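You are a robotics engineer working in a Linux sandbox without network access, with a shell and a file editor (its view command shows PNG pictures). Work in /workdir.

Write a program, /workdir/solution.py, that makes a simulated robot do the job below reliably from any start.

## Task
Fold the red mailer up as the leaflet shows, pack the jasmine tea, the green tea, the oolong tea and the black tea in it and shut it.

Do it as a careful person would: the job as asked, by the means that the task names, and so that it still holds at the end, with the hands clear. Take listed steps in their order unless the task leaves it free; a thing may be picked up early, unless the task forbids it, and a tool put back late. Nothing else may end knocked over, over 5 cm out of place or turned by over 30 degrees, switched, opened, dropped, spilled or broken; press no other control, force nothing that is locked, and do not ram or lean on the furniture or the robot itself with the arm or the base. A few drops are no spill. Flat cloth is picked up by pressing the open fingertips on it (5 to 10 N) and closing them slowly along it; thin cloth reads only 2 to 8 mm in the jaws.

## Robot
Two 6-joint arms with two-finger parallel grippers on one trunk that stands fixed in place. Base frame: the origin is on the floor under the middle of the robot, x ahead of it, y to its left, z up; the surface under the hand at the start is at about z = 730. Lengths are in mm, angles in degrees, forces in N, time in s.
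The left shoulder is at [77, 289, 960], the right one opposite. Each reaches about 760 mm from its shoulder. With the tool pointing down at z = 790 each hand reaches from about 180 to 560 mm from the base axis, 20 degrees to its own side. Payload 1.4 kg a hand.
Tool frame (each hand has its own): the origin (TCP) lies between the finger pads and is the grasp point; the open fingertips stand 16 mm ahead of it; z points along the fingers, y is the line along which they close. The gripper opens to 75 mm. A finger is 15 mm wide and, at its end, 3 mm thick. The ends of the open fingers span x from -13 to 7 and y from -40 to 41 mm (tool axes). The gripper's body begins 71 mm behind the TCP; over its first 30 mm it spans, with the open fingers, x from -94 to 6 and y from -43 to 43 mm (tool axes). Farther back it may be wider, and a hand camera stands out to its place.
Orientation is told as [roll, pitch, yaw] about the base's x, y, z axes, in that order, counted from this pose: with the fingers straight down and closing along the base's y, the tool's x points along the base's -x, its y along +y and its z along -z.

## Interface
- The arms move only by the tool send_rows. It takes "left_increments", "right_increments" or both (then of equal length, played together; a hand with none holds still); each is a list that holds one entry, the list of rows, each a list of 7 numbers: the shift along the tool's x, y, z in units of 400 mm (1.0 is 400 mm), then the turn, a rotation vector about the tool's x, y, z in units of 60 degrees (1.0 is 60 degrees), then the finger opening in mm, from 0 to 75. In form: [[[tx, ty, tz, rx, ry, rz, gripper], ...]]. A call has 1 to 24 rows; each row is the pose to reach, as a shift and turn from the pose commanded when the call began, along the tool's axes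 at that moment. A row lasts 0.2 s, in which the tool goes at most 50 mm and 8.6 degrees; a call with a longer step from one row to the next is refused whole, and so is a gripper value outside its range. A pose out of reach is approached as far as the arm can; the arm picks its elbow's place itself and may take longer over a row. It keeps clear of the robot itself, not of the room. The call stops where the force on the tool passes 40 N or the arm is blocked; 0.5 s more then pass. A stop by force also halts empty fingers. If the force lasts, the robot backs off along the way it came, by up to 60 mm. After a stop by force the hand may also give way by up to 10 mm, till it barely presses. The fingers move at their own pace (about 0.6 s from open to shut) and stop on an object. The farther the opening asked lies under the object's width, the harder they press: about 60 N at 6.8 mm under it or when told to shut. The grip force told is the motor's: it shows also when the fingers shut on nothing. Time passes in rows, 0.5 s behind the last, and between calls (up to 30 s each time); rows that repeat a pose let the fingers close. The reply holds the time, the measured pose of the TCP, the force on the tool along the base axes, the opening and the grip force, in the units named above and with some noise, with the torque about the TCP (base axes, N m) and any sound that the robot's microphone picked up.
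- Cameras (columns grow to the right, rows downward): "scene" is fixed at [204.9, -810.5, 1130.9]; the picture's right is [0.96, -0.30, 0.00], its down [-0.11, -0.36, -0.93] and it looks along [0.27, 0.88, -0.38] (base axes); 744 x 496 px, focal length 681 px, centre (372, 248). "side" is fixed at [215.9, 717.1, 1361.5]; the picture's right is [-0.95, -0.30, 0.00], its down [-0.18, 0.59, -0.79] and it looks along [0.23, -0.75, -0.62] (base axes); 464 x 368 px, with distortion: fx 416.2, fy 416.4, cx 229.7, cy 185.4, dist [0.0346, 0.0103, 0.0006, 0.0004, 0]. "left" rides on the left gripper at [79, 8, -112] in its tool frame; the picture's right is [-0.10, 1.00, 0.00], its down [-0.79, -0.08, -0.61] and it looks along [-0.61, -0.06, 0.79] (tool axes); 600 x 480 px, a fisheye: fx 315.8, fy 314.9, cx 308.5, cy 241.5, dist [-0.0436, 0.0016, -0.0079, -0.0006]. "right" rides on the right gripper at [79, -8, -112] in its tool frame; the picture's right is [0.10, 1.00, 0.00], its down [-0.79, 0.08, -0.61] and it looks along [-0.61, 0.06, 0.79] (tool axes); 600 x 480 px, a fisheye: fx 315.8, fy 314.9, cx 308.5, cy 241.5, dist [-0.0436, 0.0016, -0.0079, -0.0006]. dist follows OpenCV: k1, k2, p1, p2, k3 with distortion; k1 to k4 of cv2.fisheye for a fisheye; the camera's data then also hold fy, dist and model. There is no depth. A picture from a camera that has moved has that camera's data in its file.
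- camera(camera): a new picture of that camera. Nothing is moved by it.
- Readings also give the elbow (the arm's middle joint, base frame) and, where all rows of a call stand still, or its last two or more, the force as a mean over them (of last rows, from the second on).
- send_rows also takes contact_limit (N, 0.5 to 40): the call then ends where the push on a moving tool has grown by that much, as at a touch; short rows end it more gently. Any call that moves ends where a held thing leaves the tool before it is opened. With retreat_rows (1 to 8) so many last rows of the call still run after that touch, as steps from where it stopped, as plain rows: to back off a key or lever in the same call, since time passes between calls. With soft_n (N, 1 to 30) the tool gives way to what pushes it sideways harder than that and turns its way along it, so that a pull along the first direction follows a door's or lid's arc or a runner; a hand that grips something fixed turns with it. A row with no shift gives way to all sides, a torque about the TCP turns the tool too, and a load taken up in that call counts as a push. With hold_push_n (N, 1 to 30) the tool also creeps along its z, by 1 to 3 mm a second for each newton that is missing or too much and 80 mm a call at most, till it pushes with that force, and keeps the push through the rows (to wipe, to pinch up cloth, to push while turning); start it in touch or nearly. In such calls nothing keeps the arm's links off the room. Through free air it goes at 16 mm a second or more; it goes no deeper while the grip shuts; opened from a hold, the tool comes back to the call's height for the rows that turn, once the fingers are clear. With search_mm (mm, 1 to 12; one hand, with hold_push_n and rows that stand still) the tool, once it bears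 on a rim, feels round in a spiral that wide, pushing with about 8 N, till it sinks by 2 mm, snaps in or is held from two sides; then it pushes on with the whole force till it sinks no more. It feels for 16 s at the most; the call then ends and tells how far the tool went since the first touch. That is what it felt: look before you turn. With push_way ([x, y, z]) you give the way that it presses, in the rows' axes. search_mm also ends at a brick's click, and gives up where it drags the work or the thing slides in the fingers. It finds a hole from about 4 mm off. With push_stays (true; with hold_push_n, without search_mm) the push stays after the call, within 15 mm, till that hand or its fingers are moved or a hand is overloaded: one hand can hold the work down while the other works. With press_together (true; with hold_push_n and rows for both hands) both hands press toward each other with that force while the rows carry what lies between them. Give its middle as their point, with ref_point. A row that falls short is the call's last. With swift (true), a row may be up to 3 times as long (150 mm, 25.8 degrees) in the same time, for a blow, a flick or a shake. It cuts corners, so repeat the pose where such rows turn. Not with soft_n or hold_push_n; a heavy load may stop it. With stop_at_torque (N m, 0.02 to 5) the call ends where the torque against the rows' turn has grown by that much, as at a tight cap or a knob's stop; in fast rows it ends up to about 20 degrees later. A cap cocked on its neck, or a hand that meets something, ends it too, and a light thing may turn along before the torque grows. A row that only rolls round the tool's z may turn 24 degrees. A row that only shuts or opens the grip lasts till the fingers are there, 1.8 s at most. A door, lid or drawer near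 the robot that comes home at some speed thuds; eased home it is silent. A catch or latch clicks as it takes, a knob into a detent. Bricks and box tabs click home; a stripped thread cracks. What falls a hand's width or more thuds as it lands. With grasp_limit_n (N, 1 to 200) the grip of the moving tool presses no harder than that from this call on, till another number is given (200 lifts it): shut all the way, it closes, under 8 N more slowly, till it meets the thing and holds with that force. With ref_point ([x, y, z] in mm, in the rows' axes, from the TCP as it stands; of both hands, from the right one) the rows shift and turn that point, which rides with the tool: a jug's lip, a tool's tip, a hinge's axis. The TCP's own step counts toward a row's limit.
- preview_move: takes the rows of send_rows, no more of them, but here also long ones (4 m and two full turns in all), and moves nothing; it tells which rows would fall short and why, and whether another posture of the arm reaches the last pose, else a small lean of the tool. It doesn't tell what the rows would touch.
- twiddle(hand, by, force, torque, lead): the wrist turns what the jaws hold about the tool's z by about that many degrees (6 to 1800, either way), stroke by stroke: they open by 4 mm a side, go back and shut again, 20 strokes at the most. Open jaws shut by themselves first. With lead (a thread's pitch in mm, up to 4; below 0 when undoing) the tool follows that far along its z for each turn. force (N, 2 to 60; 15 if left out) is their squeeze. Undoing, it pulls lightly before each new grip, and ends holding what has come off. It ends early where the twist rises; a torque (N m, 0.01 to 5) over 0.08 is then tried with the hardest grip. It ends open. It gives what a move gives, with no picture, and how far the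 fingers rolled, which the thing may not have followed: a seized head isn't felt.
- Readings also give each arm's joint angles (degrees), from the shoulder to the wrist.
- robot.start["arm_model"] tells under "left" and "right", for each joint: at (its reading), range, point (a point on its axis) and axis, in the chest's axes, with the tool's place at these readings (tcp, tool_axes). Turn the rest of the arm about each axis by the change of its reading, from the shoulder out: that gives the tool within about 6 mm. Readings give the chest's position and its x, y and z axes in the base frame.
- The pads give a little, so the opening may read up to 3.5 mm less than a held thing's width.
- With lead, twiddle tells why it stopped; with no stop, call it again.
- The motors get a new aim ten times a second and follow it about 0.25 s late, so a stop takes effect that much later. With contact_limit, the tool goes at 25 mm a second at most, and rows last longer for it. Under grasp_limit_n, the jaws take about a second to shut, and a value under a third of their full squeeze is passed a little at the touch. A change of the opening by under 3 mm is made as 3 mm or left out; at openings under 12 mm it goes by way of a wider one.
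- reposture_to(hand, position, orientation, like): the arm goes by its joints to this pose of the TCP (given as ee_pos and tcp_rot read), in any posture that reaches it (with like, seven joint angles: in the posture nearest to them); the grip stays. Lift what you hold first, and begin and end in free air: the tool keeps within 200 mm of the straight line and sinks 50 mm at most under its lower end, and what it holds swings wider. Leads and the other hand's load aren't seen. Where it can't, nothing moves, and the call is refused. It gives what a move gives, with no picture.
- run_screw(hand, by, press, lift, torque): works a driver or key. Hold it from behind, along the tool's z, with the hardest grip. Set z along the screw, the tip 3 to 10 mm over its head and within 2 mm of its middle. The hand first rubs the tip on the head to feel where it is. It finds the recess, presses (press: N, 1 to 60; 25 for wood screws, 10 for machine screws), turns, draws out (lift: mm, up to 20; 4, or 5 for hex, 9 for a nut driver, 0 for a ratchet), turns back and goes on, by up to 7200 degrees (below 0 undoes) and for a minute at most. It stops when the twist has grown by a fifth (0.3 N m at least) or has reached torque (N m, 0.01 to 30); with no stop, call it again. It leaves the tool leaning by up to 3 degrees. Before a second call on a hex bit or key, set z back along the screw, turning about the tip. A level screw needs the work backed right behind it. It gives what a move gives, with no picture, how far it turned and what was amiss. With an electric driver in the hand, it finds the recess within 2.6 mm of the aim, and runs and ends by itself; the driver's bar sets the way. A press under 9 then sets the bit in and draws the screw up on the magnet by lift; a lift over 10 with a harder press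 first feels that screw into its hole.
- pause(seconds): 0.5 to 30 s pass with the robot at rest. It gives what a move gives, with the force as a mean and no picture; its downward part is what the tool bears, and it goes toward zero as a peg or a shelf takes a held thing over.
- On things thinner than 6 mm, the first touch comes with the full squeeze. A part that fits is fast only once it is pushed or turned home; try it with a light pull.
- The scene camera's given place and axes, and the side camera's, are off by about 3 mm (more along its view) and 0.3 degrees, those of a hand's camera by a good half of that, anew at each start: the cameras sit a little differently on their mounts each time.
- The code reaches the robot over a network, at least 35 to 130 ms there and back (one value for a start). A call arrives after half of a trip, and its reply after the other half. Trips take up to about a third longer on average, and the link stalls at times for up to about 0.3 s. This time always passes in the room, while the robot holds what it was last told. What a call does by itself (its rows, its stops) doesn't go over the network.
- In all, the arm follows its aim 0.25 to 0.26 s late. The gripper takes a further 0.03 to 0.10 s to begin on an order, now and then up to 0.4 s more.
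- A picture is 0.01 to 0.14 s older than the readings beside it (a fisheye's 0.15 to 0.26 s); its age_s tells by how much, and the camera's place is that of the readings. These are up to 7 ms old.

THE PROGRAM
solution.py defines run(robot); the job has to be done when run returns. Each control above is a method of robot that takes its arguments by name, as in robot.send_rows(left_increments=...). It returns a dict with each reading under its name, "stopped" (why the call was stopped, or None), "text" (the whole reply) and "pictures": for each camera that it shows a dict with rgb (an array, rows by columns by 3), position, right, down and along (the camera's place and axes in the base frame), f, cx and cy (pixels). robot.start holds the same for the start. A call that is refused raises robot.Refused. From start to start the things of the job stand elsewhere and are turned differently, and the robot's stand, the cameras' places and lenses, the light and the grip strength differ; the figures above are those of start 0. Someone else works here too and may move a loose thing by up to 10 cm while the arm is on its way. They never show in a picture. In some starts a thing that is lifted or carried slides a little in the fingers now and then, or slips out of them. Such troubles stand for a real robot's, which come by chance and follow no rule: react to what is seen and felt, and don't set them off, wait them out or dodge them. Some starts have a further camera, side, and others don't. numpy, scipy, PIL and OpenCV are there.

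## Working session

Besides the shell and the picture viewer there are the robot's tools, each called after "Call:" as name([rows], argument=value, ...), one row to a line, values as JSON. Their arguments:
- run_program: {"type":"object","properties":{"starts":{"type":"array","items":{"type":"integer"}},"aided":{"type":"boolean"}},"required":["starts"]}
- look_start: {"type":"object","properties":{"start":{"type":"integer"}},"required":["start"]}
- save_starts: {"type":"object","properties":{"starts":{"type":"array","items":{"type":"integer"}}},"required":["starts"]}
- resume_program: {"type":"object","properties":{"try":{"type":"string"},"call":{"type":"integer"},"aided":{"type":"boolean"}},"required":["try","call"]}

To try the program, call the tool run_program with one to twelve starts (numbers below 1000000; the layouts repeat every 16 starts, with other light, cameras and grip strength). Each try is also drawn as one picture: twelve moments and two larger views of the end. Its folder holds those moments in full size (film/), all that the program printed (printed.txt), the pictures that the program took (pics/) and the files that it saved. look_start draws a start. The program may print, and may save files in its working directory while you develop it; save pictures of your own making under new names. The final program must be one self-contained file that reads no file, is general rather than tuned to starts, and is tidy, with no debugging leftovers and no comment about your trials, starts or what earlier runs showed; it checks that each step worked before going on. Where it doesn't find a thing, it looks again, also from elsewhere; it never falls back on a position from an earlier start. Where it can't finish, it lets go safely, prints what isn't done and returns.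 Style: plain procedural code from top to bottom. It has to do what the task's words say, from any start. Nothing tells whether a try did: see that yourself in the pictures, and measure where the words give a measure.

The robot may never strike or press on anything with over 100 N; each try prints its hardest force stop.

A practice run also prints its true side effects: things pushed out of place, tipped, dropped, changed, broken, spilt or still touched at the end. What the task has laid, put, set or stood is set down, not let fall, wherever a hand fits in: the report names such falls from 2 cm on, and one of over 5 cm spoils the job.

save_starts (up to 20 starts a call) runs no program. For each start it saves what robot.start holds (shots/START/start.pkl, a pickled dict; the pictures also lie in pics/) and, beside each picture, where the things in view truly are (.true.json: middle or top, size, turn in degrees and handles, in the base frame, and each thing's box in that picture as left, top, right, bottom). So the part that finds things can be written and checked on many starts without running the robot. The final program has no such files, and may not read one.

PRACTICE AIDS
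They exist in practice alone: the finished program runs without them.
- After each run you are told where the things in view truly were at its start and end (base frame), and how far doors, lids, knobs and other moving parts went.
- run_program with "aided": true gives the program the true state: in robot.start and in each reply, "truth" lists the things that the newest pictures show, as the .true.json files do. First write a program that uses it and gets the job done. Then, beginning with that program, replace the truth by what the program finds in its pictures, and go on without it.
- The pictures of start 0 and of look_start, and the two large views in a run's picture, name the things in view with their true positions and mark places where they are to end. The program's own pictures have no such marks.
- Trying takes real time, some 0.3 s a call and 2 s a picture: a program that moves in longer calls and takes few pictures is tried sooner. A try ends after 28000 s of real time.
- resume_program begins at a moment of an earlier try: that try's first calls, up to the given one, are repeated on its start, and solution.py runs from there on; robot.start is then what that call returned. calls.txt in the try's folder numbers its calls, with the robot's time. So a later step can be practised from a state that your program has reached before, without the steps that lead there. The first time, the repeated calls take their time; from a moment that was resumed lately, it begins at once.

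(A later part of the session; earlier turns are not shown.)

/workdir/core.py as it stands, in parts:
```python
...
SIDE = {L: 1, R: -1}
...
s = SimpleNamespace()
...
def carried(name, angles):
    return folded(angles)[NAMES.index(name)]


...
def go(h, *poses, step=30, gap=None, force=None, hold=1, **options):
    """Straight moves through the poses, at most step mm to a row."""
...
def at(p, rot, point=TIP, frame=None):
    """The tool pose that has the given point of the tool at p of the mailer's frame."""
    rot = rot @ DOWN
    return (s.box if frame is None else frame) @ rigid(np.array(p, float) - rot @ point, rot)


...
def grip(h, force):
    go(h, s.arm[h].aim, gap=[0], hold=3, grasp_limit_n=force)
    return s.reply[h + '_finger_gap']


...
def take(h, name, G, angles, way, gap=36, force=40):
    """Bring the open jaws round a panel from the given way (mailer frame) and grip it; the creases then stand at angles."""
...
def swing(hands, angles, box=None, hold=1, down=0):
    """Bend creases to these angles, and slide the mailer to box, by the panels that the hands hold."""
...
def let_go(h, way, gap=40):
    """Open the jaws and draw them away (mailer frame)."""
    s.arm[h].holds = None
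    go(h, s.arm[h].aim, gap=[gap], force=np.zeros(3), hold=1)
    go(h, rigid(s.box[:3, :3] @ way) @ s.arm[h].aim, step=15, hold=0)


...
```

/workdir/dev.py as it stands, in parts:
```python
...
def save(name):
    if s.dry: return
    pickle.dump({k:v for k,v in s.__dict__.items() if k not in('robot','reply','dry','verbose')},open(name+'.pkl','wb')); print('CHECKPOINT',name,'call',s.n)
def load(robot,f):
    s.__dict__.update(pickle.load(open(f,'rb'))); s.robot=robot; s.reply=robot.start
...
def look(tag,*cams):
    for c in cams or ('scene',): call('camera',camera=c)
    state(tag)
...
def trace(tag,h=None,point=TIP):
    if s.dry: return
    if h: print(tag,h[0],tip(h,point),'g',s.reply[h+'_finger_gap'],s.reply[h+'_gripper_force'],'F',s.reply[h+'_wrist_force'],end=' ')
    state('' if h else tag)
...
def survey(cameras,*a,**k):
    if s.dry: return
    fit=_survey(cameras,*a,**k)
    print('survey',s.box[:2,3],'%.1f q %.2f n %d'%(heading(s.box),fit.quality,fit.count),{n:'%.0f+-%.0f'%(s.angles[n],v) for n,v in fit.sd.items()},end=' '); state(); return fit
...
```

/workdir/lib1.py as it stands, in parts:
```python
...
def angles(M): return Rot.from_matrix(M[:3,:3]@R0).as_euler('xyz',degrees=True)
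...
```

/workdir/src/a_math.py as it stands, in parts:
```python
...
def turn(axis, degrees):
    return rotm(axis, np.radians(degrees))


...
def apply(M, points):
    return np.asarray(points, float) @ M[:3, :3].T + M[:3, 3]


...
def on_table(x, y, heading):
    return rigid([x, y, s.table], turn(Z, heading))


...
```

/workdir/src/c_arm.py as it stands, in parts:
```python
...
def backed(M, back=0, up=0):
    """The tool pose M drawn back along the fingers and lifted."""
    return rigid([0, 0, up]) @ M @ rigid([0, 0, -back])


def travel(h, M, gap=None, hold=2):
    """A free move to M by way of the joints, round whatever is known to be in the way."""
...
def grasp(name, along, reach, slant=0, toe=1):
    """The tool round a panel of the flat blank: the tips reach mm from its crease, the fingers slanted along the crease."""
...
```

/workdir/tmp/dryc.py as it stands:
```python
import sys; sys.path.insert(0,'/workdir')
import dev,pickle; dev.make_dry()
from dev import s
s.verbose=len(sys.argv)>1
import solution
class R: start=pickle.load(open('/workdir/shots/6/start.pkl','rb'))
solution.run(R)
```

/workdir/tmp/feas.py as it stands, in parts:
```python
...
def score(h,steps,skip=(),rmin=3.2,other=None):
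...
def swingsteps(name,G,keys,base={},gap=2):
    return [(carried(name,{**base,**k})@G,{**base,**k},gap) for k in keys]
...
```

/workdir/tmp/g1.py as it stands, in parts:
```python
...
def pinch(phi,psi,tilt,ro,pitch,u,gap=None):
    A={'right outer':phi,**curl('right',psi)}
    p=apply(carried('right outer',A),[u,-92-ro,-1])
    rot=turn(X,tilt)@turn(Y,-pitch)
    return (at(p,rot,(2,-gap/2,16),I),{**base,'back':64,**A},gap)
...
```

```bash
cd /workdir && cat runs/064_start6/printed.txt | cut -c1-260; ls runs/064_start6 runs/064_start6/pics runs/064_start6/film; cat tmp/mont.py; cat tmp/opt.py; cat tmp/f8.py
```

```text
take r [ -11.7 -170.8   26.1] g 30.0 0.0 F [-5.6, -0.4, 2.4]  T 403 -25 14  rfe=89 ri=58 lfe=-23 rbe=80 front~77 back~52 rw~15 li=52
took r [ -10.2 -170.5   27.5] g 1.7 34.5 F [-0.4, -1.3, -0.3]  T 403 -25 14  rt=1 rfe=89 ri=59 lfe=-23 rbe=80 front~77 back~52 rw~15 li=52
over l [81.6 74.1 25.7] g 0.0 17.8 F [-4.9, 7.7, 4.8]  T 416 -32 11 6 ro=6 rfe=89 ri=62 lfe~-23 rbe=80 front~77 lt=-1 back=65 rw~15 li=49 lbe=82 lw=1
survey [410.8 -29. ] 12.3 q 0.85 n 317 {'left back ear': '93+-10', 'back': '60+-0', 'left front ear': '-22+-1'}  T 410 -31 12  rfe=89 ri=62 lfe~-22 rbe=80 front~77 lt=-1 back~65 rw~15 li=49 lbe=52 lw=1
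over l [-55.5  55.8  32. ] g 0.0 17.8 F [-1.7, 2.6, 1.9]  T 410 -31 12  rfe=89 ri=62 lfe=166 rbe=80 front=68 lt=-1 back~65 rw~15 li~49 lbe=52 lw~1
over l [-53.8  41.   44.7] g 0.0 17.8 F [-5.0, 5.8, 1.7]  T 410 -31 12  rfe=89 ri=62 lfe=87 rbe=80 front=92 lt=-1 back~65 rw~15 li~49 lbe=52 lw~1
survey [413.7 -31.9] 12.7 q 0.90 n 524 {'left back ear': '88+-1', 'back': '60+-0', 'left front ear': '88+-1', 'front': '90+-0'}  T 410 -31 12  rfe=89 ri=62 lfe=87 rbe=80 front~90 lt~-1 back~65 rw~15 li=49 lbe=52 lw=1
CHECKPOINT c11 call 232
take l [45.6 89.  46.3] g 29.7 0.0 F [-5.1, 2.4, 0.9]  T 410 -31 12  rfe=89 ri=62 lfe=87 rbe~80 front~90 lt=-1 back=63 rw~15 li~49 lbe=50 lw=1
took l [43.9 90.3 46.3] g 0.0 17.5 F [-3.1, 1.5, 0.3]  T 410 -31 12  rfe=89 ri=62 lfe=87 rbe~80 front~90 lt=-1 back~63 rw~15 li=49 lbe=50 lw=1
swung l [32.2 89.6 42.1] g 0.0 17.8 F [6.2, -4.3, -2.1]  T 410 -31 12  rfe=89 ri=62 lfe=87 rbe~80 front~90 lt=-1 back~63 rw~15 li=49 lbe=50 lw=1
held T 410 -31 12  rfe=89 ri=62 lfe=87 rbe=80 front~90 lt=-1 back~63 rw~15 li=49 lbe=50 lw=1
swung r [ -12.3 -140.2   61.4] g 1.7 34.1 F [-0.7, 0.3, -3.8]  T 403 -16 13 5 ro=4 rt=3 rfe=89 ri=77 lfe=87 rbe=80 front~90 lo=2 lt=-1 back=63 rw~15 li=49 lbe=50 lw~1
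swung r [ -11.5 -109.1   82.6] g 1.7 34.3 F [-4.6, -5.0, 0.5]  T 401 2 13 10 ro=5 rt=4 rfe=89 ri=90 lfe=87 rbe=80 front=90 lo=2 lt=-1 back=63 rw~15 li~49 lbe=50 lw~1
ERR the hands would meet [('run', 36), ('swing', 897), ('play', 433)]
end T 401 -1 13 10 ro=5 rt=4 rfe=89 ri=90 lfe=87 rbe=80 front~90 lo=2 lt=-1 back=63 rw~15 li~49 lbe=50 lw~1
runs/064_start6:
c11.pkl
calls.txt
film
film.png
pics
printed.txt
solution.py

runs/064_start6/film:
00_273s.png
01_289s.png
02_309s.png
03_327s.png
04_347s.png
05_357s.png
06_357s.png
07_379s.png
08_389s.png
09_398s.png
10_401s.png
11_401s.png

runs/064_start6/pics:
248_right.json
248_right.png
262_scene.json
262_scene.png
263_left.json
263_left.png
278_scene.json
278_scene.png
279_left.json
279_left.png
286_left.json
286_left.png
287_scene.json
287_scene.png
290_left.json
290_left.png
291_right.json
291_right.png
292_scene.json
292_scene.png
import sys,cv2,numpy as np
def mont(files,out,cols=2,w=None,crop=None,scale=1,gamma=None):
    ims=[]
    for f in files:
        im=cv2.imread(f) if isinstance(f,str) else f
        if crop: im=im[crop[1]:crop[3],crop[0]:crop[2]]
        if gamma: im=(255*(im/255.)**gamma).astype(np.uint8)
        if scale!=1: im=cv2.resize(im,None,fx=scale,fy=scale,interpolation=cv2.INTER_CUBIC if scale>1 else cv2.INTER_AREA)
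        im=im.copy()
        if isinstance(f,str): cv2.putText(im,f.split('/')[-1][:-4],(3,14),0,.5,(0,255,255),1)
        ims.append(im)
    H=max(i.shape[0] for i in ims);W=max(i.shape[1] for i in ims)
    rows=(len(ims)+cols-1)//cols
    o=np.zeros((H*rows,W*cols,3),np.uint8)
    for k,i in enumerate(ims): o[k//cols*H:k//cols*H+i.shape[0],k%cols*W:k%cols*W+i.shape[1]]=i
    cv2.imwrite(out,o)
if __name__=='__main__':
    import argparse
    a=argparse.ArgumentParser();a.add_argument('f',nargs='+');a.add_argument('-o',default='/workdir/tmp/m.png');a.add_argument('-c',type=int,default=2);a.add_argument('-s',type=float,default=1);a.add_argument('-k',type=int,nargs=4);a.add_argument('-g',type=float)
    a=a.parse_args();mont(a.f,a.o,a.c,crop=a.k,scale=a.s,gamma=a.g)
import sys,pickle; sys.path.insert(0,'/workdir')
import dev; dev.make_dry()
from dev import *
class Rb: start=pickle.load(open('/workdir/shots/6/start.pkl','rb'))
begin(Rb); s.box=on_table(385,-5,-15)
def evalp(h,M,ang,gap,rmin=3.2):
    a=s.arm[h]; q=posture(h,M); m=spare(a,q)
    if q is None: return m,{'ik':-99},None
    b=arm_balls(a.true,q,gap); b=b[b[:,3]>rmin]; P=apply(inv(s.box),b[:,:3])
    d=dict(zip(NAMES,(card_distance(P,folded(ang))-b[:,3]).min(1))); d['tab']=(P[:,2]-b[:,3]).min()
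    d['plat']=(np.hypot(np.maximum(b[:,0]-170,0),np.maximum(b[:,2]-850,0))-b[:,3]).min()
    return m,d,np.c_[P,b[:,3]]
def worst(d): k=min(d,key=d.get); return k,round(float(d[k]))
from feas import *
I=np.eye(4)
def one(h,name,along,r,ang,rot,b,o,gap=0,point=TIP,lim=-.02):
    _,p,d,_=PANELS[name]; spot=np.array([*p,-1.])+np.array([*d,0])*r+np.abs([d[1],d[0],0])*along
    A={**b,name:ang}; C=carried(name,A)
    if (rot@DOWN)[:,2]@C[:3,2]<lim: return (-99,0,(-99,'side',0))
    return score(h,[(at(apply(C,spot),rot,point,I),A,gap)],(name,),other=o,rmin=4)
def lead(name,ang,rot,b,along,r):
    "how far finger balls within the panel outline stand ahead of the tip"
    _,p,d,_=PANELS[name]; spot=np.array([*p,-1.])+np.array([*d,0])*r+np.abs([d[1],d[0],0])*along
    A={**b,name:ang}; C=carried(name,A); M=inv(C)@at(apply(C,spot),rot,TIP,I); B=hand_balls(0); P=apply(M,B[:,:3])
    i=np.clip(P[:,:2]+450.5,0,899).astype(int); ins=FAR[NAMES.index(name)][i[:,0],i[:,1]]<B[:,3]
    return (P[ins,2]+B[ins,3]).max() if ins.any() else 0
def chain(h,name,along,r,angs,b,o,cands,cap=22):
    rots=[pointing(*c) for c in cands]; V=[]
    for ang in angs:
        v=[]
        for rot in rots:
            k=val(one(h,name,along,r,ang,rot,b,o)); 
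            if k>-5: k=min(k,cap+.1*(k-cap))-1.5*max(0,lead(name,ang,rot,b,along,r)-2)
            v.append(k)
        V.append(v)
    V=np.array(V); Rr=np.array(rots); D=np.degrees(np.arccos(np.clip((np.einsum('aij,bij->ab',Rr,Rr)-1)/2,-1,1)))
    cost=np.exp(-(V-cap)/6)
    acc=cost[0]; back=[]
    for c in cost[1:]:
        T=acc[:,None]+(D/45)**2; back.append(T.argmin(0)); acc=T.min(0)+c
    k=[acc.argmin()]
    for bk in back[::-1]: k.append(bk[k[-1]])
    k=k[::-1]
    return [(a,cands[i],round(V[j,i])) for j,(a,i) in enumerate(zip(angs,k))]
cands=[(az,ti,sp) for ti in (0,15,30,45) for az in (range(-180,180,30) if ti else (0,)) for sp in range(-120,151,30)]
if __name__=='__main__':
  base={'left inner':52,'right inner':58,'front':73,'back':65,'right wing':15}
  GL=carried('left inner',base)@grasp('left inner',0,27,25,1)
  for pose in ((395,0,-20),(385,-50,-5)):
    s.box=on_table(*pose); o=balls(L,GL); print(pose)
    print(chain(R,'right front ear',-90,32,(-15,30,75,115,155),base,o,cands),flush=True)
    print(chain(R,'right back ear',90,32,(-15,30,75,115,155),{**base,'right front ear':80},o,cands),flush=True)
```

View /workdir/start0/pics/000_scene.png

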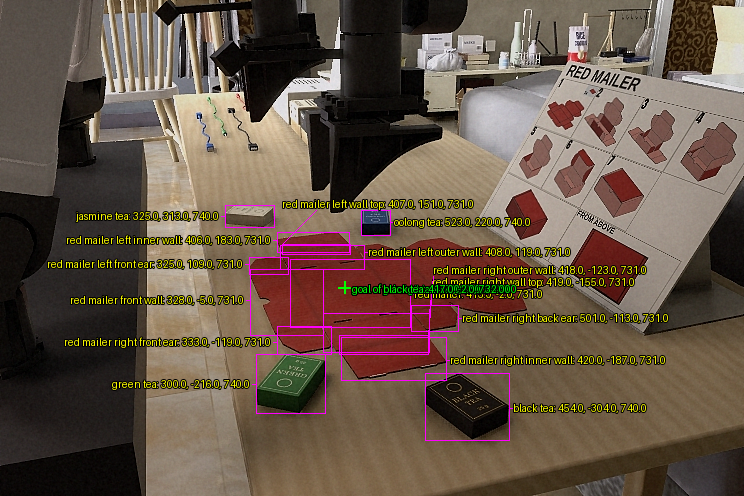

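```bash
cd /workdir && python tmp/mont.py runs/064_start6/pics/{262_scene,263_left,278_scene,279_left}.png -c 2 -s 1
```

```text
(no output)
```

View /workdir/tmp/m.png

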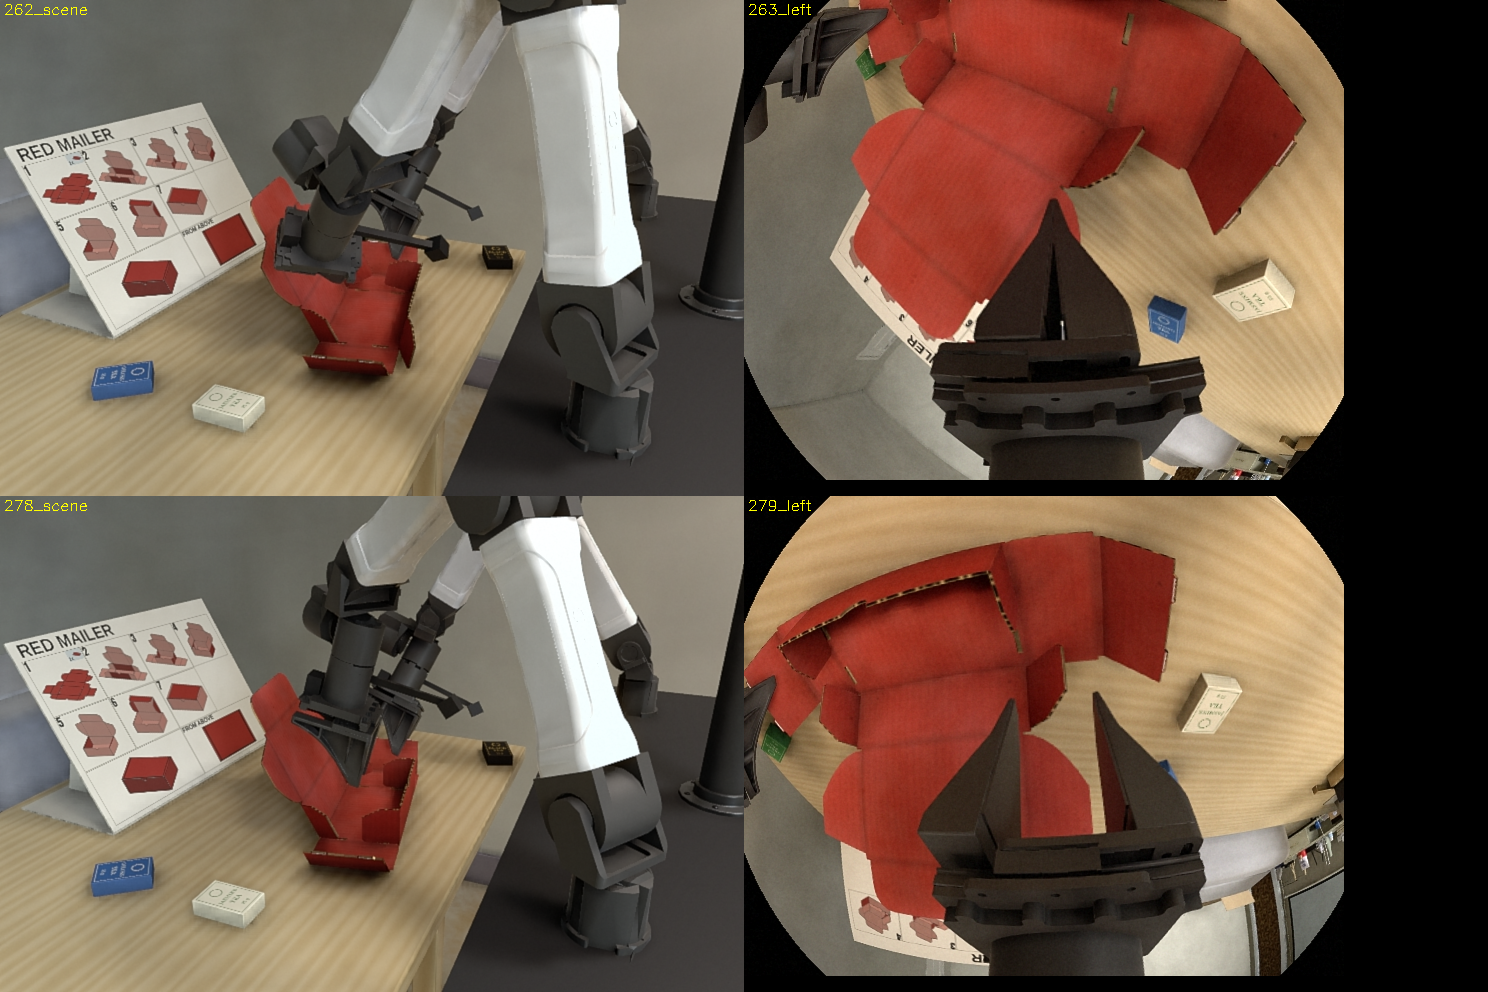

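```bash
cd /workdir
cat > tmp/h1.py <<'E'
from feas import *
base={'left inner':49,'right inner':60,'front':90,'right wing':15,'left front ear':87,'right front ear':89,'right back ear':80,'left back ear':50}
s.box=on_table(413,-32,13)
for toe in (1,-1):
  for sl in (-25,-35,-45,-55,-65):
    G=grasp('left back ear',90,30,sl,toe)
    print(toe,sl,score(L,swingsteps('left back ear',G,[{'back':63}],base,30)+swingsteps('left back ear',G,[{'back':b} for b in (63,75,92)],base),('left back ear',)))
E
cd tmp && python h1.py
```

```text
1 -25 (11.1, (3, 4), (-9.8, 'tab', 3))
1 -35 (30.3, (3, 3), (2.1, 'left wing', 0))
1 -45 (38.7, (3, 3), (-8.2, 'left wing', 0))
1 -55 (49.3, (3, 3), (-9.0, 'left wing', 3))
1 -65 (38.0, (0, 4), (-12.8, 'left wing', 3))
-1 -25 (-60.0, (3, 6), (-34.2, 'tab', 3))
-1 -35 (-58.7, (3, 6), (-15.9, 'tab', 3))
-1 -45 (-57.7, (3, 6), (-5.9, 'left inner', 3))
-1 -55 (-58.6, (0, 6), (-1.2, 'left inner', 3))
-1 -65 (-62.2, (0, 6), (-2.7, 'tuck', 0))
```

```bash
cd /workdir && cat > solution.py <<'E'
import sys; sys.path.insert(0,'/workdir')
from dev import *
def rollpose(side,outer,psi,tilt,gap,u=-14,pitch=30,r=35):
    g=SIDE[side]
    C=carried(side+' inner',{side+' outer':outer,side+' top':max(0,psi-90),side+' inner':min(psi,90)})
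    return at(apply(C,[u,g*(156.3+r),-1]),turn(X,-g*tilt)@turn(Y,-pitch),(2,-g*gap/2,16))
@guarded
def run(robot):
    load(robot,'/workdir/runs/064_start6/c11.pkl'); s.angles['back']=62; s.angles['left back ear']=52
    survey(('scene',L),bent={'left back ear':5,'back':4})
    G=grasp('left back ear',90,34,-36)
    way=-(carried('left back ear',s.angles)@G)[:3,2]*40
    take(L,'left back ear',G,{},way,30)
    swing([L],{'back':78})
    go(L,s.arm[L].aim,force=-3*Z,lever=(0,-50,16)); look('held',L,'scene')
    for o,i in ((30,50),(60,40),(92,35),(50,50)): swing([R],{'right outer':o,'right inner':i},hold=0)
    let_go(R,(-17,-5,45),30)
    s.angles.update({'right outer':42,'right inner':60})
    first=rollpose(R,38,45,45,56)
    travel(R,backed(first,20,0),56)
    swing([L],{'back':92},down=6)
    survey(('scene',R),bent={'right outer':8,'right inner':8,'front':4,'back':4})
    save('c12')
    for k in ((38,45,45,56),(65,55,45,56),(90,65,45,52),(90,90,31,46),(90,115,17,39),(90,135,6,32),(90,165,0,16),(90,180,0,8)):
        go(R,rollpose(R,*k),gap=k[3],step=10); trace(str(k),R)
    grip(R,20); trace('shut',R); look('end',R,'scene')
E
python tmp/dryc.py
```

```text
held
ERR the hands would meet [('run', 16), ('swing', 897), ('play', 433)]
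end
```

```bash
cd /workdir && sed -i "s/((30,50),(60,40),(92,35),(50,50))/((30,45),(60,28),(92,12),(50,45))/; s/'right inner':60})/'right inner':45})/; s/let_go(R,(-17,-5,45),30)/let_go(R,(-17,-10,45),30)/" solution.py && python tmp/dryc.py
```

```text
held
    run:47 run:25 right marg 45 [  9.  30. 130. -15.  51.  23.] {'mailer': -7}
    run:47 run:25 right marg 46 [ 16.  26. 129.  -8.  66.  20.] {'mailer': -9}
    run:47 run:25 right marg 48 [ 23.  25. 127.  -3.  82.  17.] {'mailer': -11}
end
```

Call:
resume_program(try="runs/064_start6", call=232, aided=true)

```text
start 6: the program ran to its end; ended at 431 s after 31 calls; force stops 0; side effects: present left back ear is still touched; present right inner is still touched; present right dust is still touched; picture: runs/065_start6/film.png
truly, at the start (base frame, mm): red mailer middle [377.0, -31.0, 731.0], turned -88.0 degrees; jasmine tea middle [469.0, 258.0, 740.0], turned -90.0 degrees; red mailer inside top [381.0, -31.0, 732.0], turned -88.0 degrees; green tea middle [577.0, -320.0, 740.0], turned -141.0 degrees; oolong tea middle [625.0, 261.0, 740.0], turned 128.0 degrees; black tea middle [279.0, -320.0, 740.0], turned -158.0 degrees; red mailer right outer wall middle [381.0, -153.0, 731.0], turned to -0.0 degrees (shut 90.0, open 0.0); red mailer right wall top middle [382.0, -185.0, 731.0], turned to 0.0 degrees (shut 90.0, open 0.0); red mailer right front ear middle [296.0, -148.0, 731.0], turned to -0.0 degrees (shut 90.0, open 0.0); red mailer right inner wall middle [383.0, -216.0, 731.0], turned to 0.0 degrees (shut 90.0, open 0.0); red mailer left front ear middle [289.0, 80.0, 731.0], turned to -0.0 degrees (shut 90.0, open 0.0); red mailer right back ear middle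 [464.0, -142.0, 731.0], turned to 0.0 degrees (shut 90.0, open 0.0); red mailer front wall middle [291.0, -34.0, 731.0], turned to 0.0 degrees (shut 90.0, open 0.0); red mailer left outer wall middle [373.0, 90.0, 731.0], turned to -0.0 degrees (shut 90.0, open 0.0); red mailer left wall top middle [371.0, 122.0, 731.0], turned to 0.0 degrees (shut 90.0, open 0.0); red mailer back wall middle [462.0, -28.0, 731.0], turned to -0.0 degrees (shut 90.0, open 0.0)
truly, at the end (base frame, mm): red mailer middle [401.0, -17.0, 731.0], turned -89.0 degrees; jasmine tea middle [469.0, 258.0, 740.0], turned -90.0 degrees; green tea middle [577.0, -320.0, 740.0], turned -141.0 degrees; oolong tea middle [625.0, 261.0, 740.0], turned 128.0 degrees; black tea middle [279.0, -320.0, 740.0], turned -158.0 degrees; red mailer right inner wall middle [404.0, -142.0, 750.0], turned to 152.4 degrees (shut 90.0, open 0.0); red mailer left back ear middle [432.0, 83.0, 758.0], turned to 66.6 degrees (shut 90.0, open 0.0); red mailer right outer wall middle [404.0, -137.0, 738.0], turned to 13.9 degrees (shut 90.0, open 0.0); red mailer right front ear middle [371.0, -108.0, 759.0], turned to 86.9 degrees (shut 90.0, open 0.0); red mailer right back ear middle [434.0, -106.0, 758.0], turned to 88.0 degrees (shut 90.0, open 0.0); red mailer right wall top middle [404.0, -168.0, 746.0], turned to 8.2 degrees (shut 90.0, open 0.0); red mailer left outer wall middle [399.0, 105.0, 731.0], turned to 0.1 degrees (shut 90.0, open 0.0); red mailer left front ear middle [368.0, 77.0, 759.0], turned to 79.2 degrees (shut 90.0, open 0.0); red mailer left wall top middle [398.0, 137.0, 731.0], turned to 0.8 degrees (shut 90.0, open 0.0); red mailer left inner wall middle [398.0, 158.0, 753.0], turned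 to 49.1 degrees (shut 90.0, open 0.0); red mailer left lid wing middle [460.0, 88.0, 845.0], turned to 0.1 degrees (shut 90.0, open 0.0)
truly, parts that move: red mailer right outer wall turns from 90 (shut) to 0 (open) degrees: -0 at the start, -2.1 to 86.9 on the way, 13.9 at the end; red mailer right wall top turns from 90 (shut) to 0 (open) degrees: 0 at the start, -1.5 to 9.3 on the way, 8.2 at the end; red mailer right front ear turns from 90 (shut) to 0 (open) degrees: -0 at the start, -0 to 90.8 on the way, 86.9 at the end; red mailer right inner wall turns from 90 (shut) to 0 (open) degrees: 0 at the start, 0 to 152.4 on the way, 152.4 at the end; red mailer left front ear turns from 90 (shut) to 0 (open) degrees: -0 at the start, -22.7 to 153 on the way, 79.2 at the end; red mailer right back ear turns from 90 (shut) to 0 (open) degrees: 0 at the start, 0 to 88.7 on the way, 88 at the end; red mailer front wall turns from 90 (shut) to 0 (open) degrees: 0 at the start, 0 to 92.1 on the way, 89.5 at the end; red mailer left outer wall turns from 90 (shut) to 0 (open) degrees: -0 at the start, -0.3 to 2.6 on the way, 0.1 at the end
   54.3] g 2.0 33.1 F [0.9, -0.4, -4.9]  T 401 -43 7 2 ro=22 rt=2 rfe=89 ri=60 lfe=79 rbe=80 front~90 lo=2 lt=-1 back~65 rw~15 li=49 lbe=56
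swung r [ -20.4 -124.    80.3] g 2.0 33.0 F [-4.2, -3.6, -0.9]  T 402 -43 7 3 ro=53 rfe=89 ri=43 lfe=79 rbe=80 front~90 lo=3 lt=-1 back~65 rw~15 li=49 lbe=56
swung r [-14.7 -84.1  88.5] g 2.0 33.1 F [-4.1, -6.7, 0.0]  T 404 -43 8 2 ro=87 rt=-2 rfe=89 ri=28 lfe=79 rbe=89 front~90 lo=2 lt=-1 back~65 rw~15 li=49 lbe=55
swung r [ -11.9 -125.5   77. ] g 1.7 32.1 F [4.2, 4.5, -1.0]  T 406 -44 9 2 ro=53 rfe=89 ri=52 lfe=79 rbe=80 front~90 lo=2 lt=-1 back~65 rw~15 li=49 lbe=54
swung l [ 27.7 107.1  36.1] g 1.7 35.9 F [0.6, 0.4, 10.1]  T 407 -44 10 1 ro=38 rfe=89 ri=52 lfe=79 rbe~80 front~90 back=92 rw~15 li=49 lbe=54
survey [408.9 -40.7] 10.2 q 0.87 n 337 {'right outer': '38+-0', 'right inner': '41+-1', 'front': '92+-4', 'back': '89+-0'}  T 407 -44 10 1 ro=38 rfe=89 ri=52 lfe=79 rbe~80 front~90 back=92 rw~15 li=49 lbe=54
CHECKPOINT c12 call 252
(38, 45, 45, 56) r [ -14.3 -169.    53.5] g 56.6 0.1 F [-0.6, -0.6, 2.8]  T 407 -44 10 1 ro=38 rfe=89 ri=53 lfe=79 rbe=88 front~90 back~92 rw~15 li=49 lbe=54
(65, 55, 45, 56) r [  -0.1 -150.9   65.9] g 56.0 0.2 F [5.0, -10.0, -1.1]  T 411 -38 11 1 ro=45 rfe=89 ri=56 lfe=79 rbe=88 front~90 lo=1 back~92 rw~15 li=49 lbe=54
(90, 65, 45, 52) r [   2.6 -105.7   62.8] g 52.4 0.2 F [0.4, -11.0, 7.0]  T 411 -4 4  ro=46 rt=2 rfe=89 ri=68 lfe=79 rbe=88 front~90 back~92 rw~15 li=49 lbe=68
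(90, 90, 31, 46) r [ -8.5 -81.3  57.5] g 47.6 0.3 F [-0.2, -1.9, -2.8]  T 406 -6 1  ro=34 rt=7 rfe=89 ri=108 lfe=79 rbe=88 front~90 back~92 rw=20 li=49 lbe=69
(90, 115, 17, 39) r [ -8.5 -80.7  52.9] g 38.6 0.0 F [-2.7, -4.2, 3.1]  T 405 -6 1  ro=36 rt=8 rfe=91 ri=116 lfe=79 rbe=88 front~90 back~92 rw=20 li=49 lbe=69
(90, 135, 6, 32) r [ -8.2 -79.8  54.8] g 32.2 0.0 F [-8.2, -8.3, 16.2]  T 405 -6 1  ro=35 rt=8 rfe=90 ri=117 lfe=79 rbe=88 front~90 back~92 rw=20 li=49 lbe=69
(90, 165, 0, 16) r [ -7.8 -75.4  54.6] g 14.6 0.1 F [-12.6, -6.4, 22.2]  T 405 -6 1  ro=31 rt=8 rfe=85 ri=118 lfe=79 rbe=88 front~90 back~92 rw=20 li=49 lbe=69
(90, 180, 0, 8) r [-13.9 -86.2  24.7] g 7.3 0.5 F [-0.4, 2.5, 3.8]  T 401 -16 1  ro=17 rt=9 rfe=87 ri=152 lfe=79 rbe=88 front~90 back~92 rw~20 li=49 lbe=67
shut r [-13.4 -86.7  24.3] g 0.0 0.1 F [3.0, 1.8, 2.0]  T 401 -17 1  ro=14 rt=8 rfe=87 ri=152 lfe=79 rbe=88 front~90 back~92 rw~20 li=49 lbe=67
end T 401 -17 1  ro=14 rt=8 rfe=87 ri=152 lfe=79 rbe=88 front~90 back~92 rw~20 li=49 lbe=67
```

```bash
cd /workdir && head -12 runs/065_start6/printed.txt | cut -c1-220; ls runs/065_start6/pics runs/065_start6/film; python tmp/mont.py $(ls runs/065_start6/pics/*.png | tail -4) -c 2 -s 1
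```

```text
survey [410.5 -41.3] 10.1 q 0.94 n 513 {'left back ear': '54+-1', 'back': '60+-0'}  T 405 -43 10  rfe=89 ri=64 lfe=79 rbe=80 front~90 lt~-1 back~65 rw~15 li=49 lbe=51
take l [ 49.8 110.3  44.9] g 31.1 0.0 F [-5.8, 3.5, 2.0]  T 405 -43 10  rfe=89 ri=64 lfe=79 rbe~80 front~90 lt=-1 back~65 rw~15 li=49 lbe=51
took l [ 48.7 107.8  45.8] g 1.7 35.1 F [-4.5, 1.4, 2.4]  T 405 -43 10 1 ro=-2 rt=1 rfe=89 ri=64 lfe=79 rbe~80 front~90 lt=-1 back~65 rw~15 li=49 lbe=53
swung l [ 34.8 107.8  43. ] g 1.7 34.9 F [3.5, -1.5, -1.2]  T 404 -43 10  rfe=89 ri=64 lfe=79 rbe~80 front~90 lt=-1 back~65 rw~15 li=49 lbe=53
held T 405 -43 10  rfe=89 ri=64 lfe=79 rbe=80 front~90 lt=-1 back~65 rw~15 li=49 lbe=53
swung r [ -23.5 -151.    54.3] g 2.0 33.1 F [0.9, -0.4, -4.9]  T 401 -43 7 2 ro=22 rt=2 rfe=89 ri=60 lfe=79 rbe=80 front~90 lo=2 lt=-1 back~65 rw~15 li=49 lbe=56
swung r [ -20.4 -124.    80.3] g 2.0 33.0 F [-4.2, -3.6, -0.9]  T 402 -43 7 3 ro=53 rfe=89 ri=43 lfe=79 rbe=80 front~90 lo=3 lt=-1 back~65 rw~15 li=49 lbe=56
swung r [-14.7 -84.1  88.5] g 2.0 33.1 F [-4.1, -6.7, 0.0]  T 404 -43 8 2 ro=87 rt=-2 rfe=89 ri=28 lfe=79 rbe=89 front~90 lo=2 lt=-1 back~65 rw~15 li=49 lbe=55
swung r [ -11.9 -125.5   77. ] g 1.7 32.1 F [4.2, 4.5, -1.0]  T 406 -44 9 2 ro=53 rfe=89 ri=52 lfe=79 rbe=80 front~90 lo=2 lt=-1 back~65 rw~15 li=49 lbe=54
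swung l [ 27.7 107.1  36.1] g 1.7 35.9 F [0.6, 0.4, 10.1]  T 407 -44 10 1 ro=38 rfe=89 ri=52 lfe=79 rbe~80 front~90 back=92 rw~15 li=49 lbe=54
survey [408.9 -40.7] 10.2 q 0.87 n 337 {'right outer': '38+-0', 'right inner': '41+-1', 'front': '92+-4', 'back': '89+-0'}  T 407 -44 10 1 ro=38 rfe=89 ri=52 lfe=79 rbe~80 front~90 back=92 rw~15 li=49 lbe=54
CHECKPOINT c12 call 252
runs/065_start6/film:
00_328s.png
01_347s.png
02_347s.png
03_366s.png
04_385s.png
05_390s.png
06_390s.png
07_400s.png
08_417s.png
09_431s.png
10_431s.png
11_431s.png

runs/065_start6/pics:
282_left.json
282_left.png
283_scene.json
283_scene.png
284_left.json
284_left.png
291_left.json
291_left.png
292_scene.json
292_scene.png
301_scene.json
301_scene.png
302_right.json
302_right.png
312_right.json
312_right.png
313_scene.json
313_scene.png
```

View /workdir/tmp/m.png

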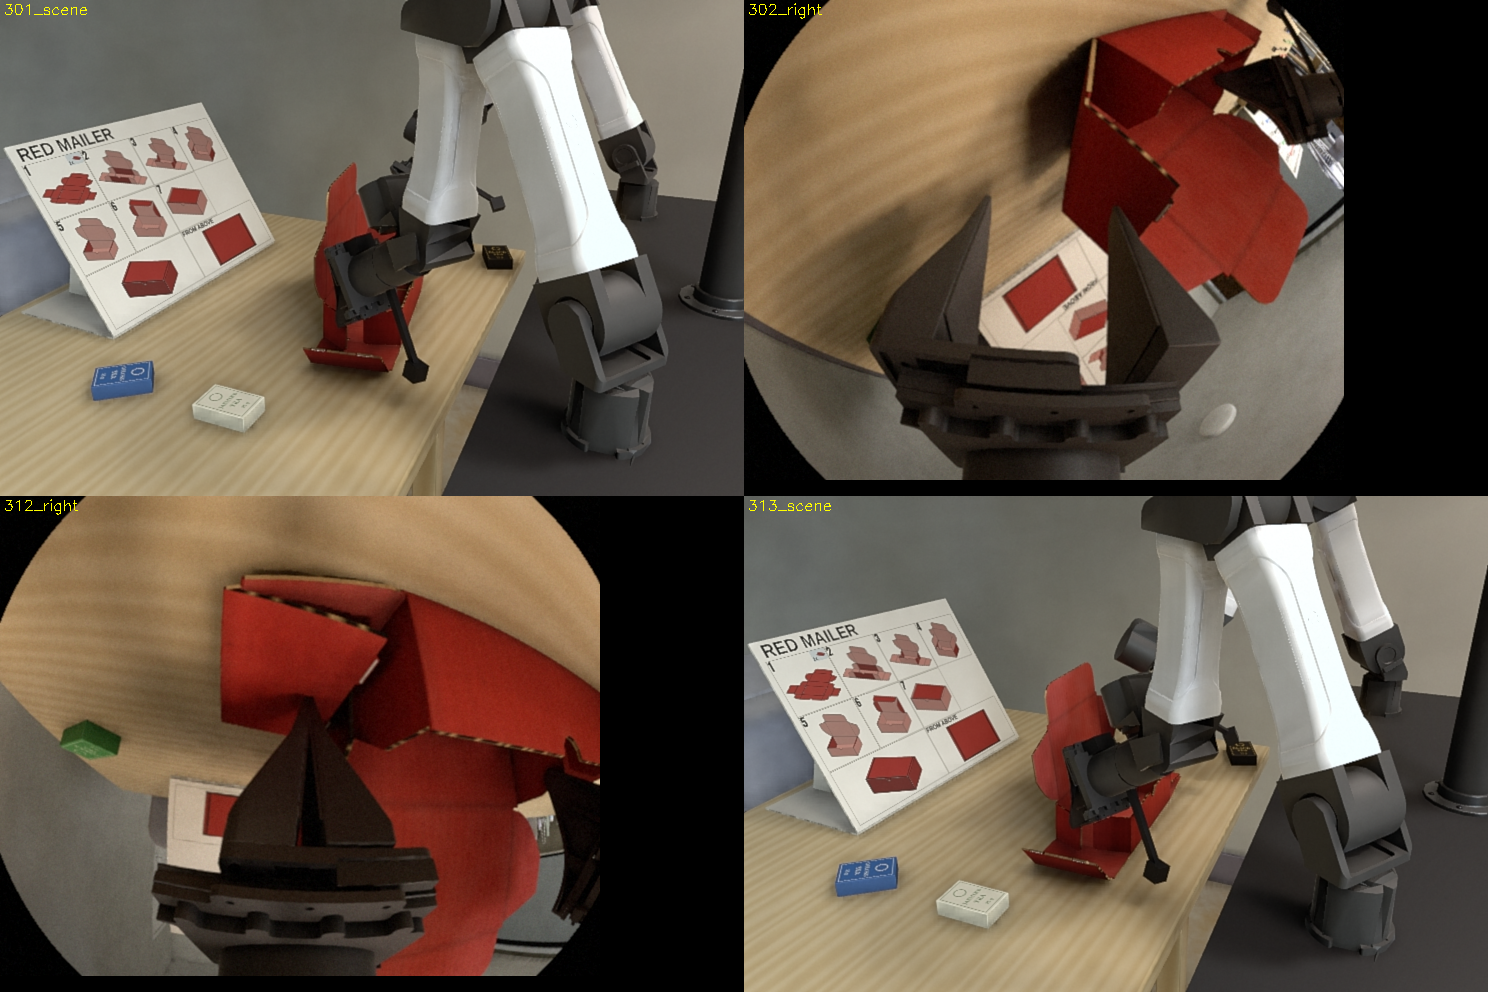

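```bash
cd /workdir && cat > solution.py <<'E'
import sys; sys.path.insert(0,'/workdir')
from dev import *
def scoop(side,outer,r,tilt,gap,u=-12,pitch=30):
    g=SIDE[side]
    C=carried(side+' outer',{side+' outer':outer})
    return at(apply(C,[u,g*(92+r),0]),turn(X,-g*tilt)@turn(Y,-pitch),(2,g*gap/2,16))
@guarded
def run(robot):
    load(robot,'/workdir/runs/065_start6/c12.pkl'); s.angles['right inner']=52; s.angles['back']=91
    survey(('scene',R),bent={'right outer':4,'right inner':8,'front':2,'back':2,'lid':5,'right wing':5,'left wing':3,'left back ear':4,'left inner':4})
    go(R,scoop(R,24,85,50,48),gap=48)
    for k in ((28,46,50,46),(55,45,48,48),(75,44,46,50),(91,42,45,52),(91,37,31,46),(91,35,17,39),(91,31,6,32),(91,25,0,16),(91,25,0,8)):
        go(R,scoop(R,*k),gap=k[3],step=10); trace(str(k),R)
        if k[0]==28 or k[2]==31: look('',R)
    grip(R,20); trace('shut',R); look('end',R,'scene')
    save('c13')
E
python tmp/dryc.py
```

```text
    run:47 run:13 right marg 40 [ -0.  37. 131. -19.  43.  19.] {'mailer': -7}

    run:47 run:13 right marg 41 [  9.  29. 134. -19.  53.  26.] {'mailer': -8}
    run:47 run:13 right marg 43 [ 16.  26. 133. -12.  68.  22.] {'mailer': -10}

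    run:47 run:13 right marg 45 [ 22.  25. 130.  -6.  83.  19.] {'mailer': -10}
end
```

Call:
resume_program(try="runs/065_start6", call=252, aided=true)

```text
start 6: the program ran to its end; ended at 432 s after 17 calls; force stops 1, the hardest at 46 N; side effects: present left back ear is still touched; present right inner is still touched; present right dust is still touched; picture: runs/066_start6/film.png
truly, at the start (base frame, mm): red mailer middle [377.0, -31.0, 731.0], turned -88.0 degrees; jasmine tea middle [469.0, 258.0, 740.0], turned -90.0 degrees; red mailer inside top [381.0, -31.0, 732.0], turned -88.0 degrees; green tea middle [577.0, -320.0, 740.0], turned -141.0 degrees; oolong tea middle [625.0, 261.0, 740.0], turned 128.0 degrees; black tea middle [279.0, -320.0, 740.0], turned -158.0 degrees; red mailer right outer wall middle [381.0, -153.0, 731.0], turned to -0.0 degrees (shut 90.0, open 0.0); red mailer right wall top middle [382.0, -185.0, 731.0], turned to 0.0 degrees (shut 90.0, open 0.0); red mailer right front ear middle [296.0, -148.0, 731.0], turned to -0.0 degrees (shut 90.0, open 0.0); red mailer right inner wall middle [383.0, -216.0, 731.0], turned to 0.0 degrees (shut 90.0, open 0.0); red mailer left front ear middle [289.0, 80.0, 731.0], turned to -0.0 degrees (shut 90.0, open 0.0); red mailer right back ear middle [464.0, -142.0, 731.0], turned to 0.0 degrees (shut 90.0, open 0.0); red mailer front wall middle [291.0, -34.0, 731.0], turned to 0.0 degrees (shut 90.0, open 0.0); red mailer left outer wall middle [373.0, 90.0, 731.0], turned to -0.0 degrees (shut 90.0, open 0.0); red mailer left wall top middle [371.0, 122.0, 731.0], turned to 0.0 degrees (shut 90.0, open 0.0); red mailer back wall middle [462.0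, -28.0, 731.0], turned to -0.0 degrees (shut 90.0, open 0.0)
truly, at the end (base frame, mm): red mailer middle [398.0, 1.0, 731.0], turned -94.0 degrees; jasmine tea middle [469.0, 258.0, 740.0], turned -90.0 degrees; red mailer inside top [402.0, 0.0, 733.0], turned -94.0 degrees; green tea middle [577.0, -320.0, 740.0], turned -141.0 degrees; oolong tea middle [625.0, 261.0, 740.0], turned 128.0 degrees; black tea middle [279.0, -320.0, 740.0], turned -158.0 degrees; red mailer left back ear middle [436.0, 94.0, 758.0], turned to 74.4 degrees (shut 90.0, open 0.0); red mailer right inner wall middle [389.0, -122.0, 771.0], turned to 123.0 degrees (shut 90.0, open 0.0); red mailer left front ear middle [373.0, 96.0, 759.0], turned to 79.2 degrees (shut 90.0, open 0.0); red mailer right wall top middle [388.0, -146.0, 759.0], turned to 8.6 degrees (shut 90.0, open 0.0); red mailer right back ear middle [422.0, -91.0, 758.0], turned to 87.7 degrees (shut 90.0, open 0.0); red mailer left outer wall middle [407.0, 122.0, 731.0], turned to 0.0 degrees (shut 90.0, open 0.0); red mailer right outer wall middle [390.0, -118.0, 744.0], turned to 26.1 degrees (shut 90.0, open 0.0); red mailer left wall top middle [409.0, 154.0, 731.0], turned to 0.8 degrees (shut 90.0, open 0.0); red mailer right lid wing middle [436.0, -91.0, 849.0], turned to 72.9 degrees (shut 90.0, open 0.0); red mailer right front ear middle [360.0, -89.0, 759.0], turned to 84.0 degrees (shut 90.0, open 0.0)
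truly, parts that move: red mailer right outer wall turns from 90 (shut) to 0 (open) degrees: -0 at the start, -2.1 to 86.9 on the way, 26.1 at the end; red mailer right wall top turns from 90 (shut) to 0 (open) degrees: 0 at the start, -1.5 to 8.6 on the way, 8.6 at the end; red mailer right front ear turns from 90 (shut) to 0 (open) degrees: -0 at the start, -0 to 89.3 on the way, 84 at the end; red mailer right inner wall turns from 90 (shut) to 0 (open) degrees: 0 at the start, 0 to 123 on the way, 123 at the end; red mailer left front ear turns from 90 (shut) to 0 (open) degrees: -0 at the start, -0 to 79.4 on the way, 79.2 at the end; red mailer right back ear turns from 90 (shut) to 0 (open) degrees: 0 at the start, 0 to 88.7 on the way, 87.7 at the end; red mailer front wall turns from 90 (shut) to 0 (open) degrees: 0 at the start, 0 to 0 on the way, 0 at the end; red mailer left outer wall turns from 90 (shut) to 0 (open) degrees: -0 at the start, -0 to 2.6 on the way, 0 at the end
survey [408.6 -40.3] 10.1 q 0.85 n 315 {'right outer': '37+-0', 'right inner': '43+-1', 'front': '93+-2', 'back': '91+-1', 'lid': '1+-2', 'right wing': '14+-5', 'left wing': '0+-2', 'left back ear': '54+-4', 'left inner': '40+-1'}  T 407 -44 10 1 ro=38 rfe=89 ri=52 lfe=79 rbe~80 front~90 back~92 rw~15 li=49 lbe=54
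(28, 46, 50, 46) r [  -0.8 -139.4   39.8] g 44.5 0.1 F [-0.5, -9.7, 6.0]  T 397 -25 1  ro=42 rt=2 rfe~89 ri=60 lfe=79 rbe=88 front~90 back~92 rw~15 li=49 lbe=65
 T 397 -25 1  ro=42 rt=2 rfe~89 ri=60 lfe=79 rbe=88 front~90 back~92 rw~15 li=49 lbe=65
(55, 45, 48, 48) r [  -1.4 -127.1   50.5] g 47.0 0.1 F [4.0, -10.5, -2.4]  T 398 -14 -1  ro=44 rt=1 rfe~89 ri=59 lfe=79 rbe=88 front~90 back~92 rw~15 li=49 lbe=69
(75, 44, 46, 50) r [   1.2 -113.3   60.2] g 49.8 0.0 F [3.3, -10.8, 1.3]  T 397 -3 -4  ro=45 rt=2 rfe~89 ri=60 lfe=79 rbe=88 front~90 back~92 rw=31 li=49 lbe=74
(91, 42, 45, 52) r [  1.3 -97.4  61.6] g 52.4 0.0 F [3.9, -10.0, 0.5]  T 398 8 -5  ro=51 rt=2 rfe~89 ri=60 lfe=79 rbe=88 front~90 back~92 rw=50 li=49 lbe=78
(91, 37, 31, 46) r [  4.8 -79.3  63.2] g 44.8 0.0 F [-0.4, -3.9, 1.3]  T 398 6 -5  ro=58 rt=5 rfe~89 ri=82 lfe=79 rbe=89 front~90 back~92 rw=113 li=49 lbe=76
 T 398 6 -5  ro=58 rt=5 rfe~89 ri=82 lfe=79 rbe=89 front~90 back~92 rw=113 li=49 lbe=76
(91, 35, 17, 39) r [  1.1 -79.5  52.9] g 38.9 0.1 F [-1.8, -5.4, 3.7]  T 396 3 -6  ro=47 rt=8 rfe~89 ri=112 lfe=79 rbe=89 front~90 back~92 rw=66 li=49 lbe=76
(91, 31, 6, 32) r [  1.  -78.7  55.2] g 31.4 0.0 F [-8.6, -8.5, 16.3]  T 396 3 -6  ro=46 rt=8 rfe~89 ri=113 lfe=79 rbe=89 front~90 back~92 rw=86 li=49 lbe=76
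(91, 25, 0, 16) r [  1.3 -74.6  54.8] g 15.7 0.0 F [-13.3, -8.2, 22.4]  T 396 3 -5  ro=43 rt=8 rfe=86 ri=114 lfe=79 rbe=89 front~90 back~92 rw=102 li~49 lbe=76
  ! 266 stops so far: 1, the hardest at 46 N
  ! 266 stopped in row 2 (right hand): the force on the tool passed its limit at 46 N (the readings are from after the stop); the commanded pose is now the measured one
ERR the move ended early: stopped in row 2 (right hand): the force on the tool passed its limit at 46 N (the readings are from after the stop); the commanded pose is now the measured one [('run', 13), ('go', 451), ('follow', 441), ('play', 434), ('send', 390)]
end T 398 1 -4  ro=26 rt=9 rfe=84 ri=123 lfe=79 rbe=88 front~90 back~92 rw=73 li~49 lbe=74
```

```bash
cd /workdir && ls runs/066_start6/pics runs/066_start6/film; python tmp/mont.py $(ls runs/066_start6/pics/*_right.png | tail -4) -c 2 -s 1.2
```

```text
runs/066_start6/film:
00_390s.png
01_390s.png
02_411s.png
03_411s.png
04_411s.png
05_417s.png
06_417s.png
07_432s.png
08_432s.png
09_432s.png
10_432s.png
11_432s.png

runs/066_start6/pics:
305_right.json
305_right.png
306_scene.json
306_scene.png
307_right.json
307_right.png
310_right.json
310_right.png
315_right.json
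315_right.png
320_left.json
320_left.png
321_right.json
321_right.png
322_scene.json
322_scene.png
```

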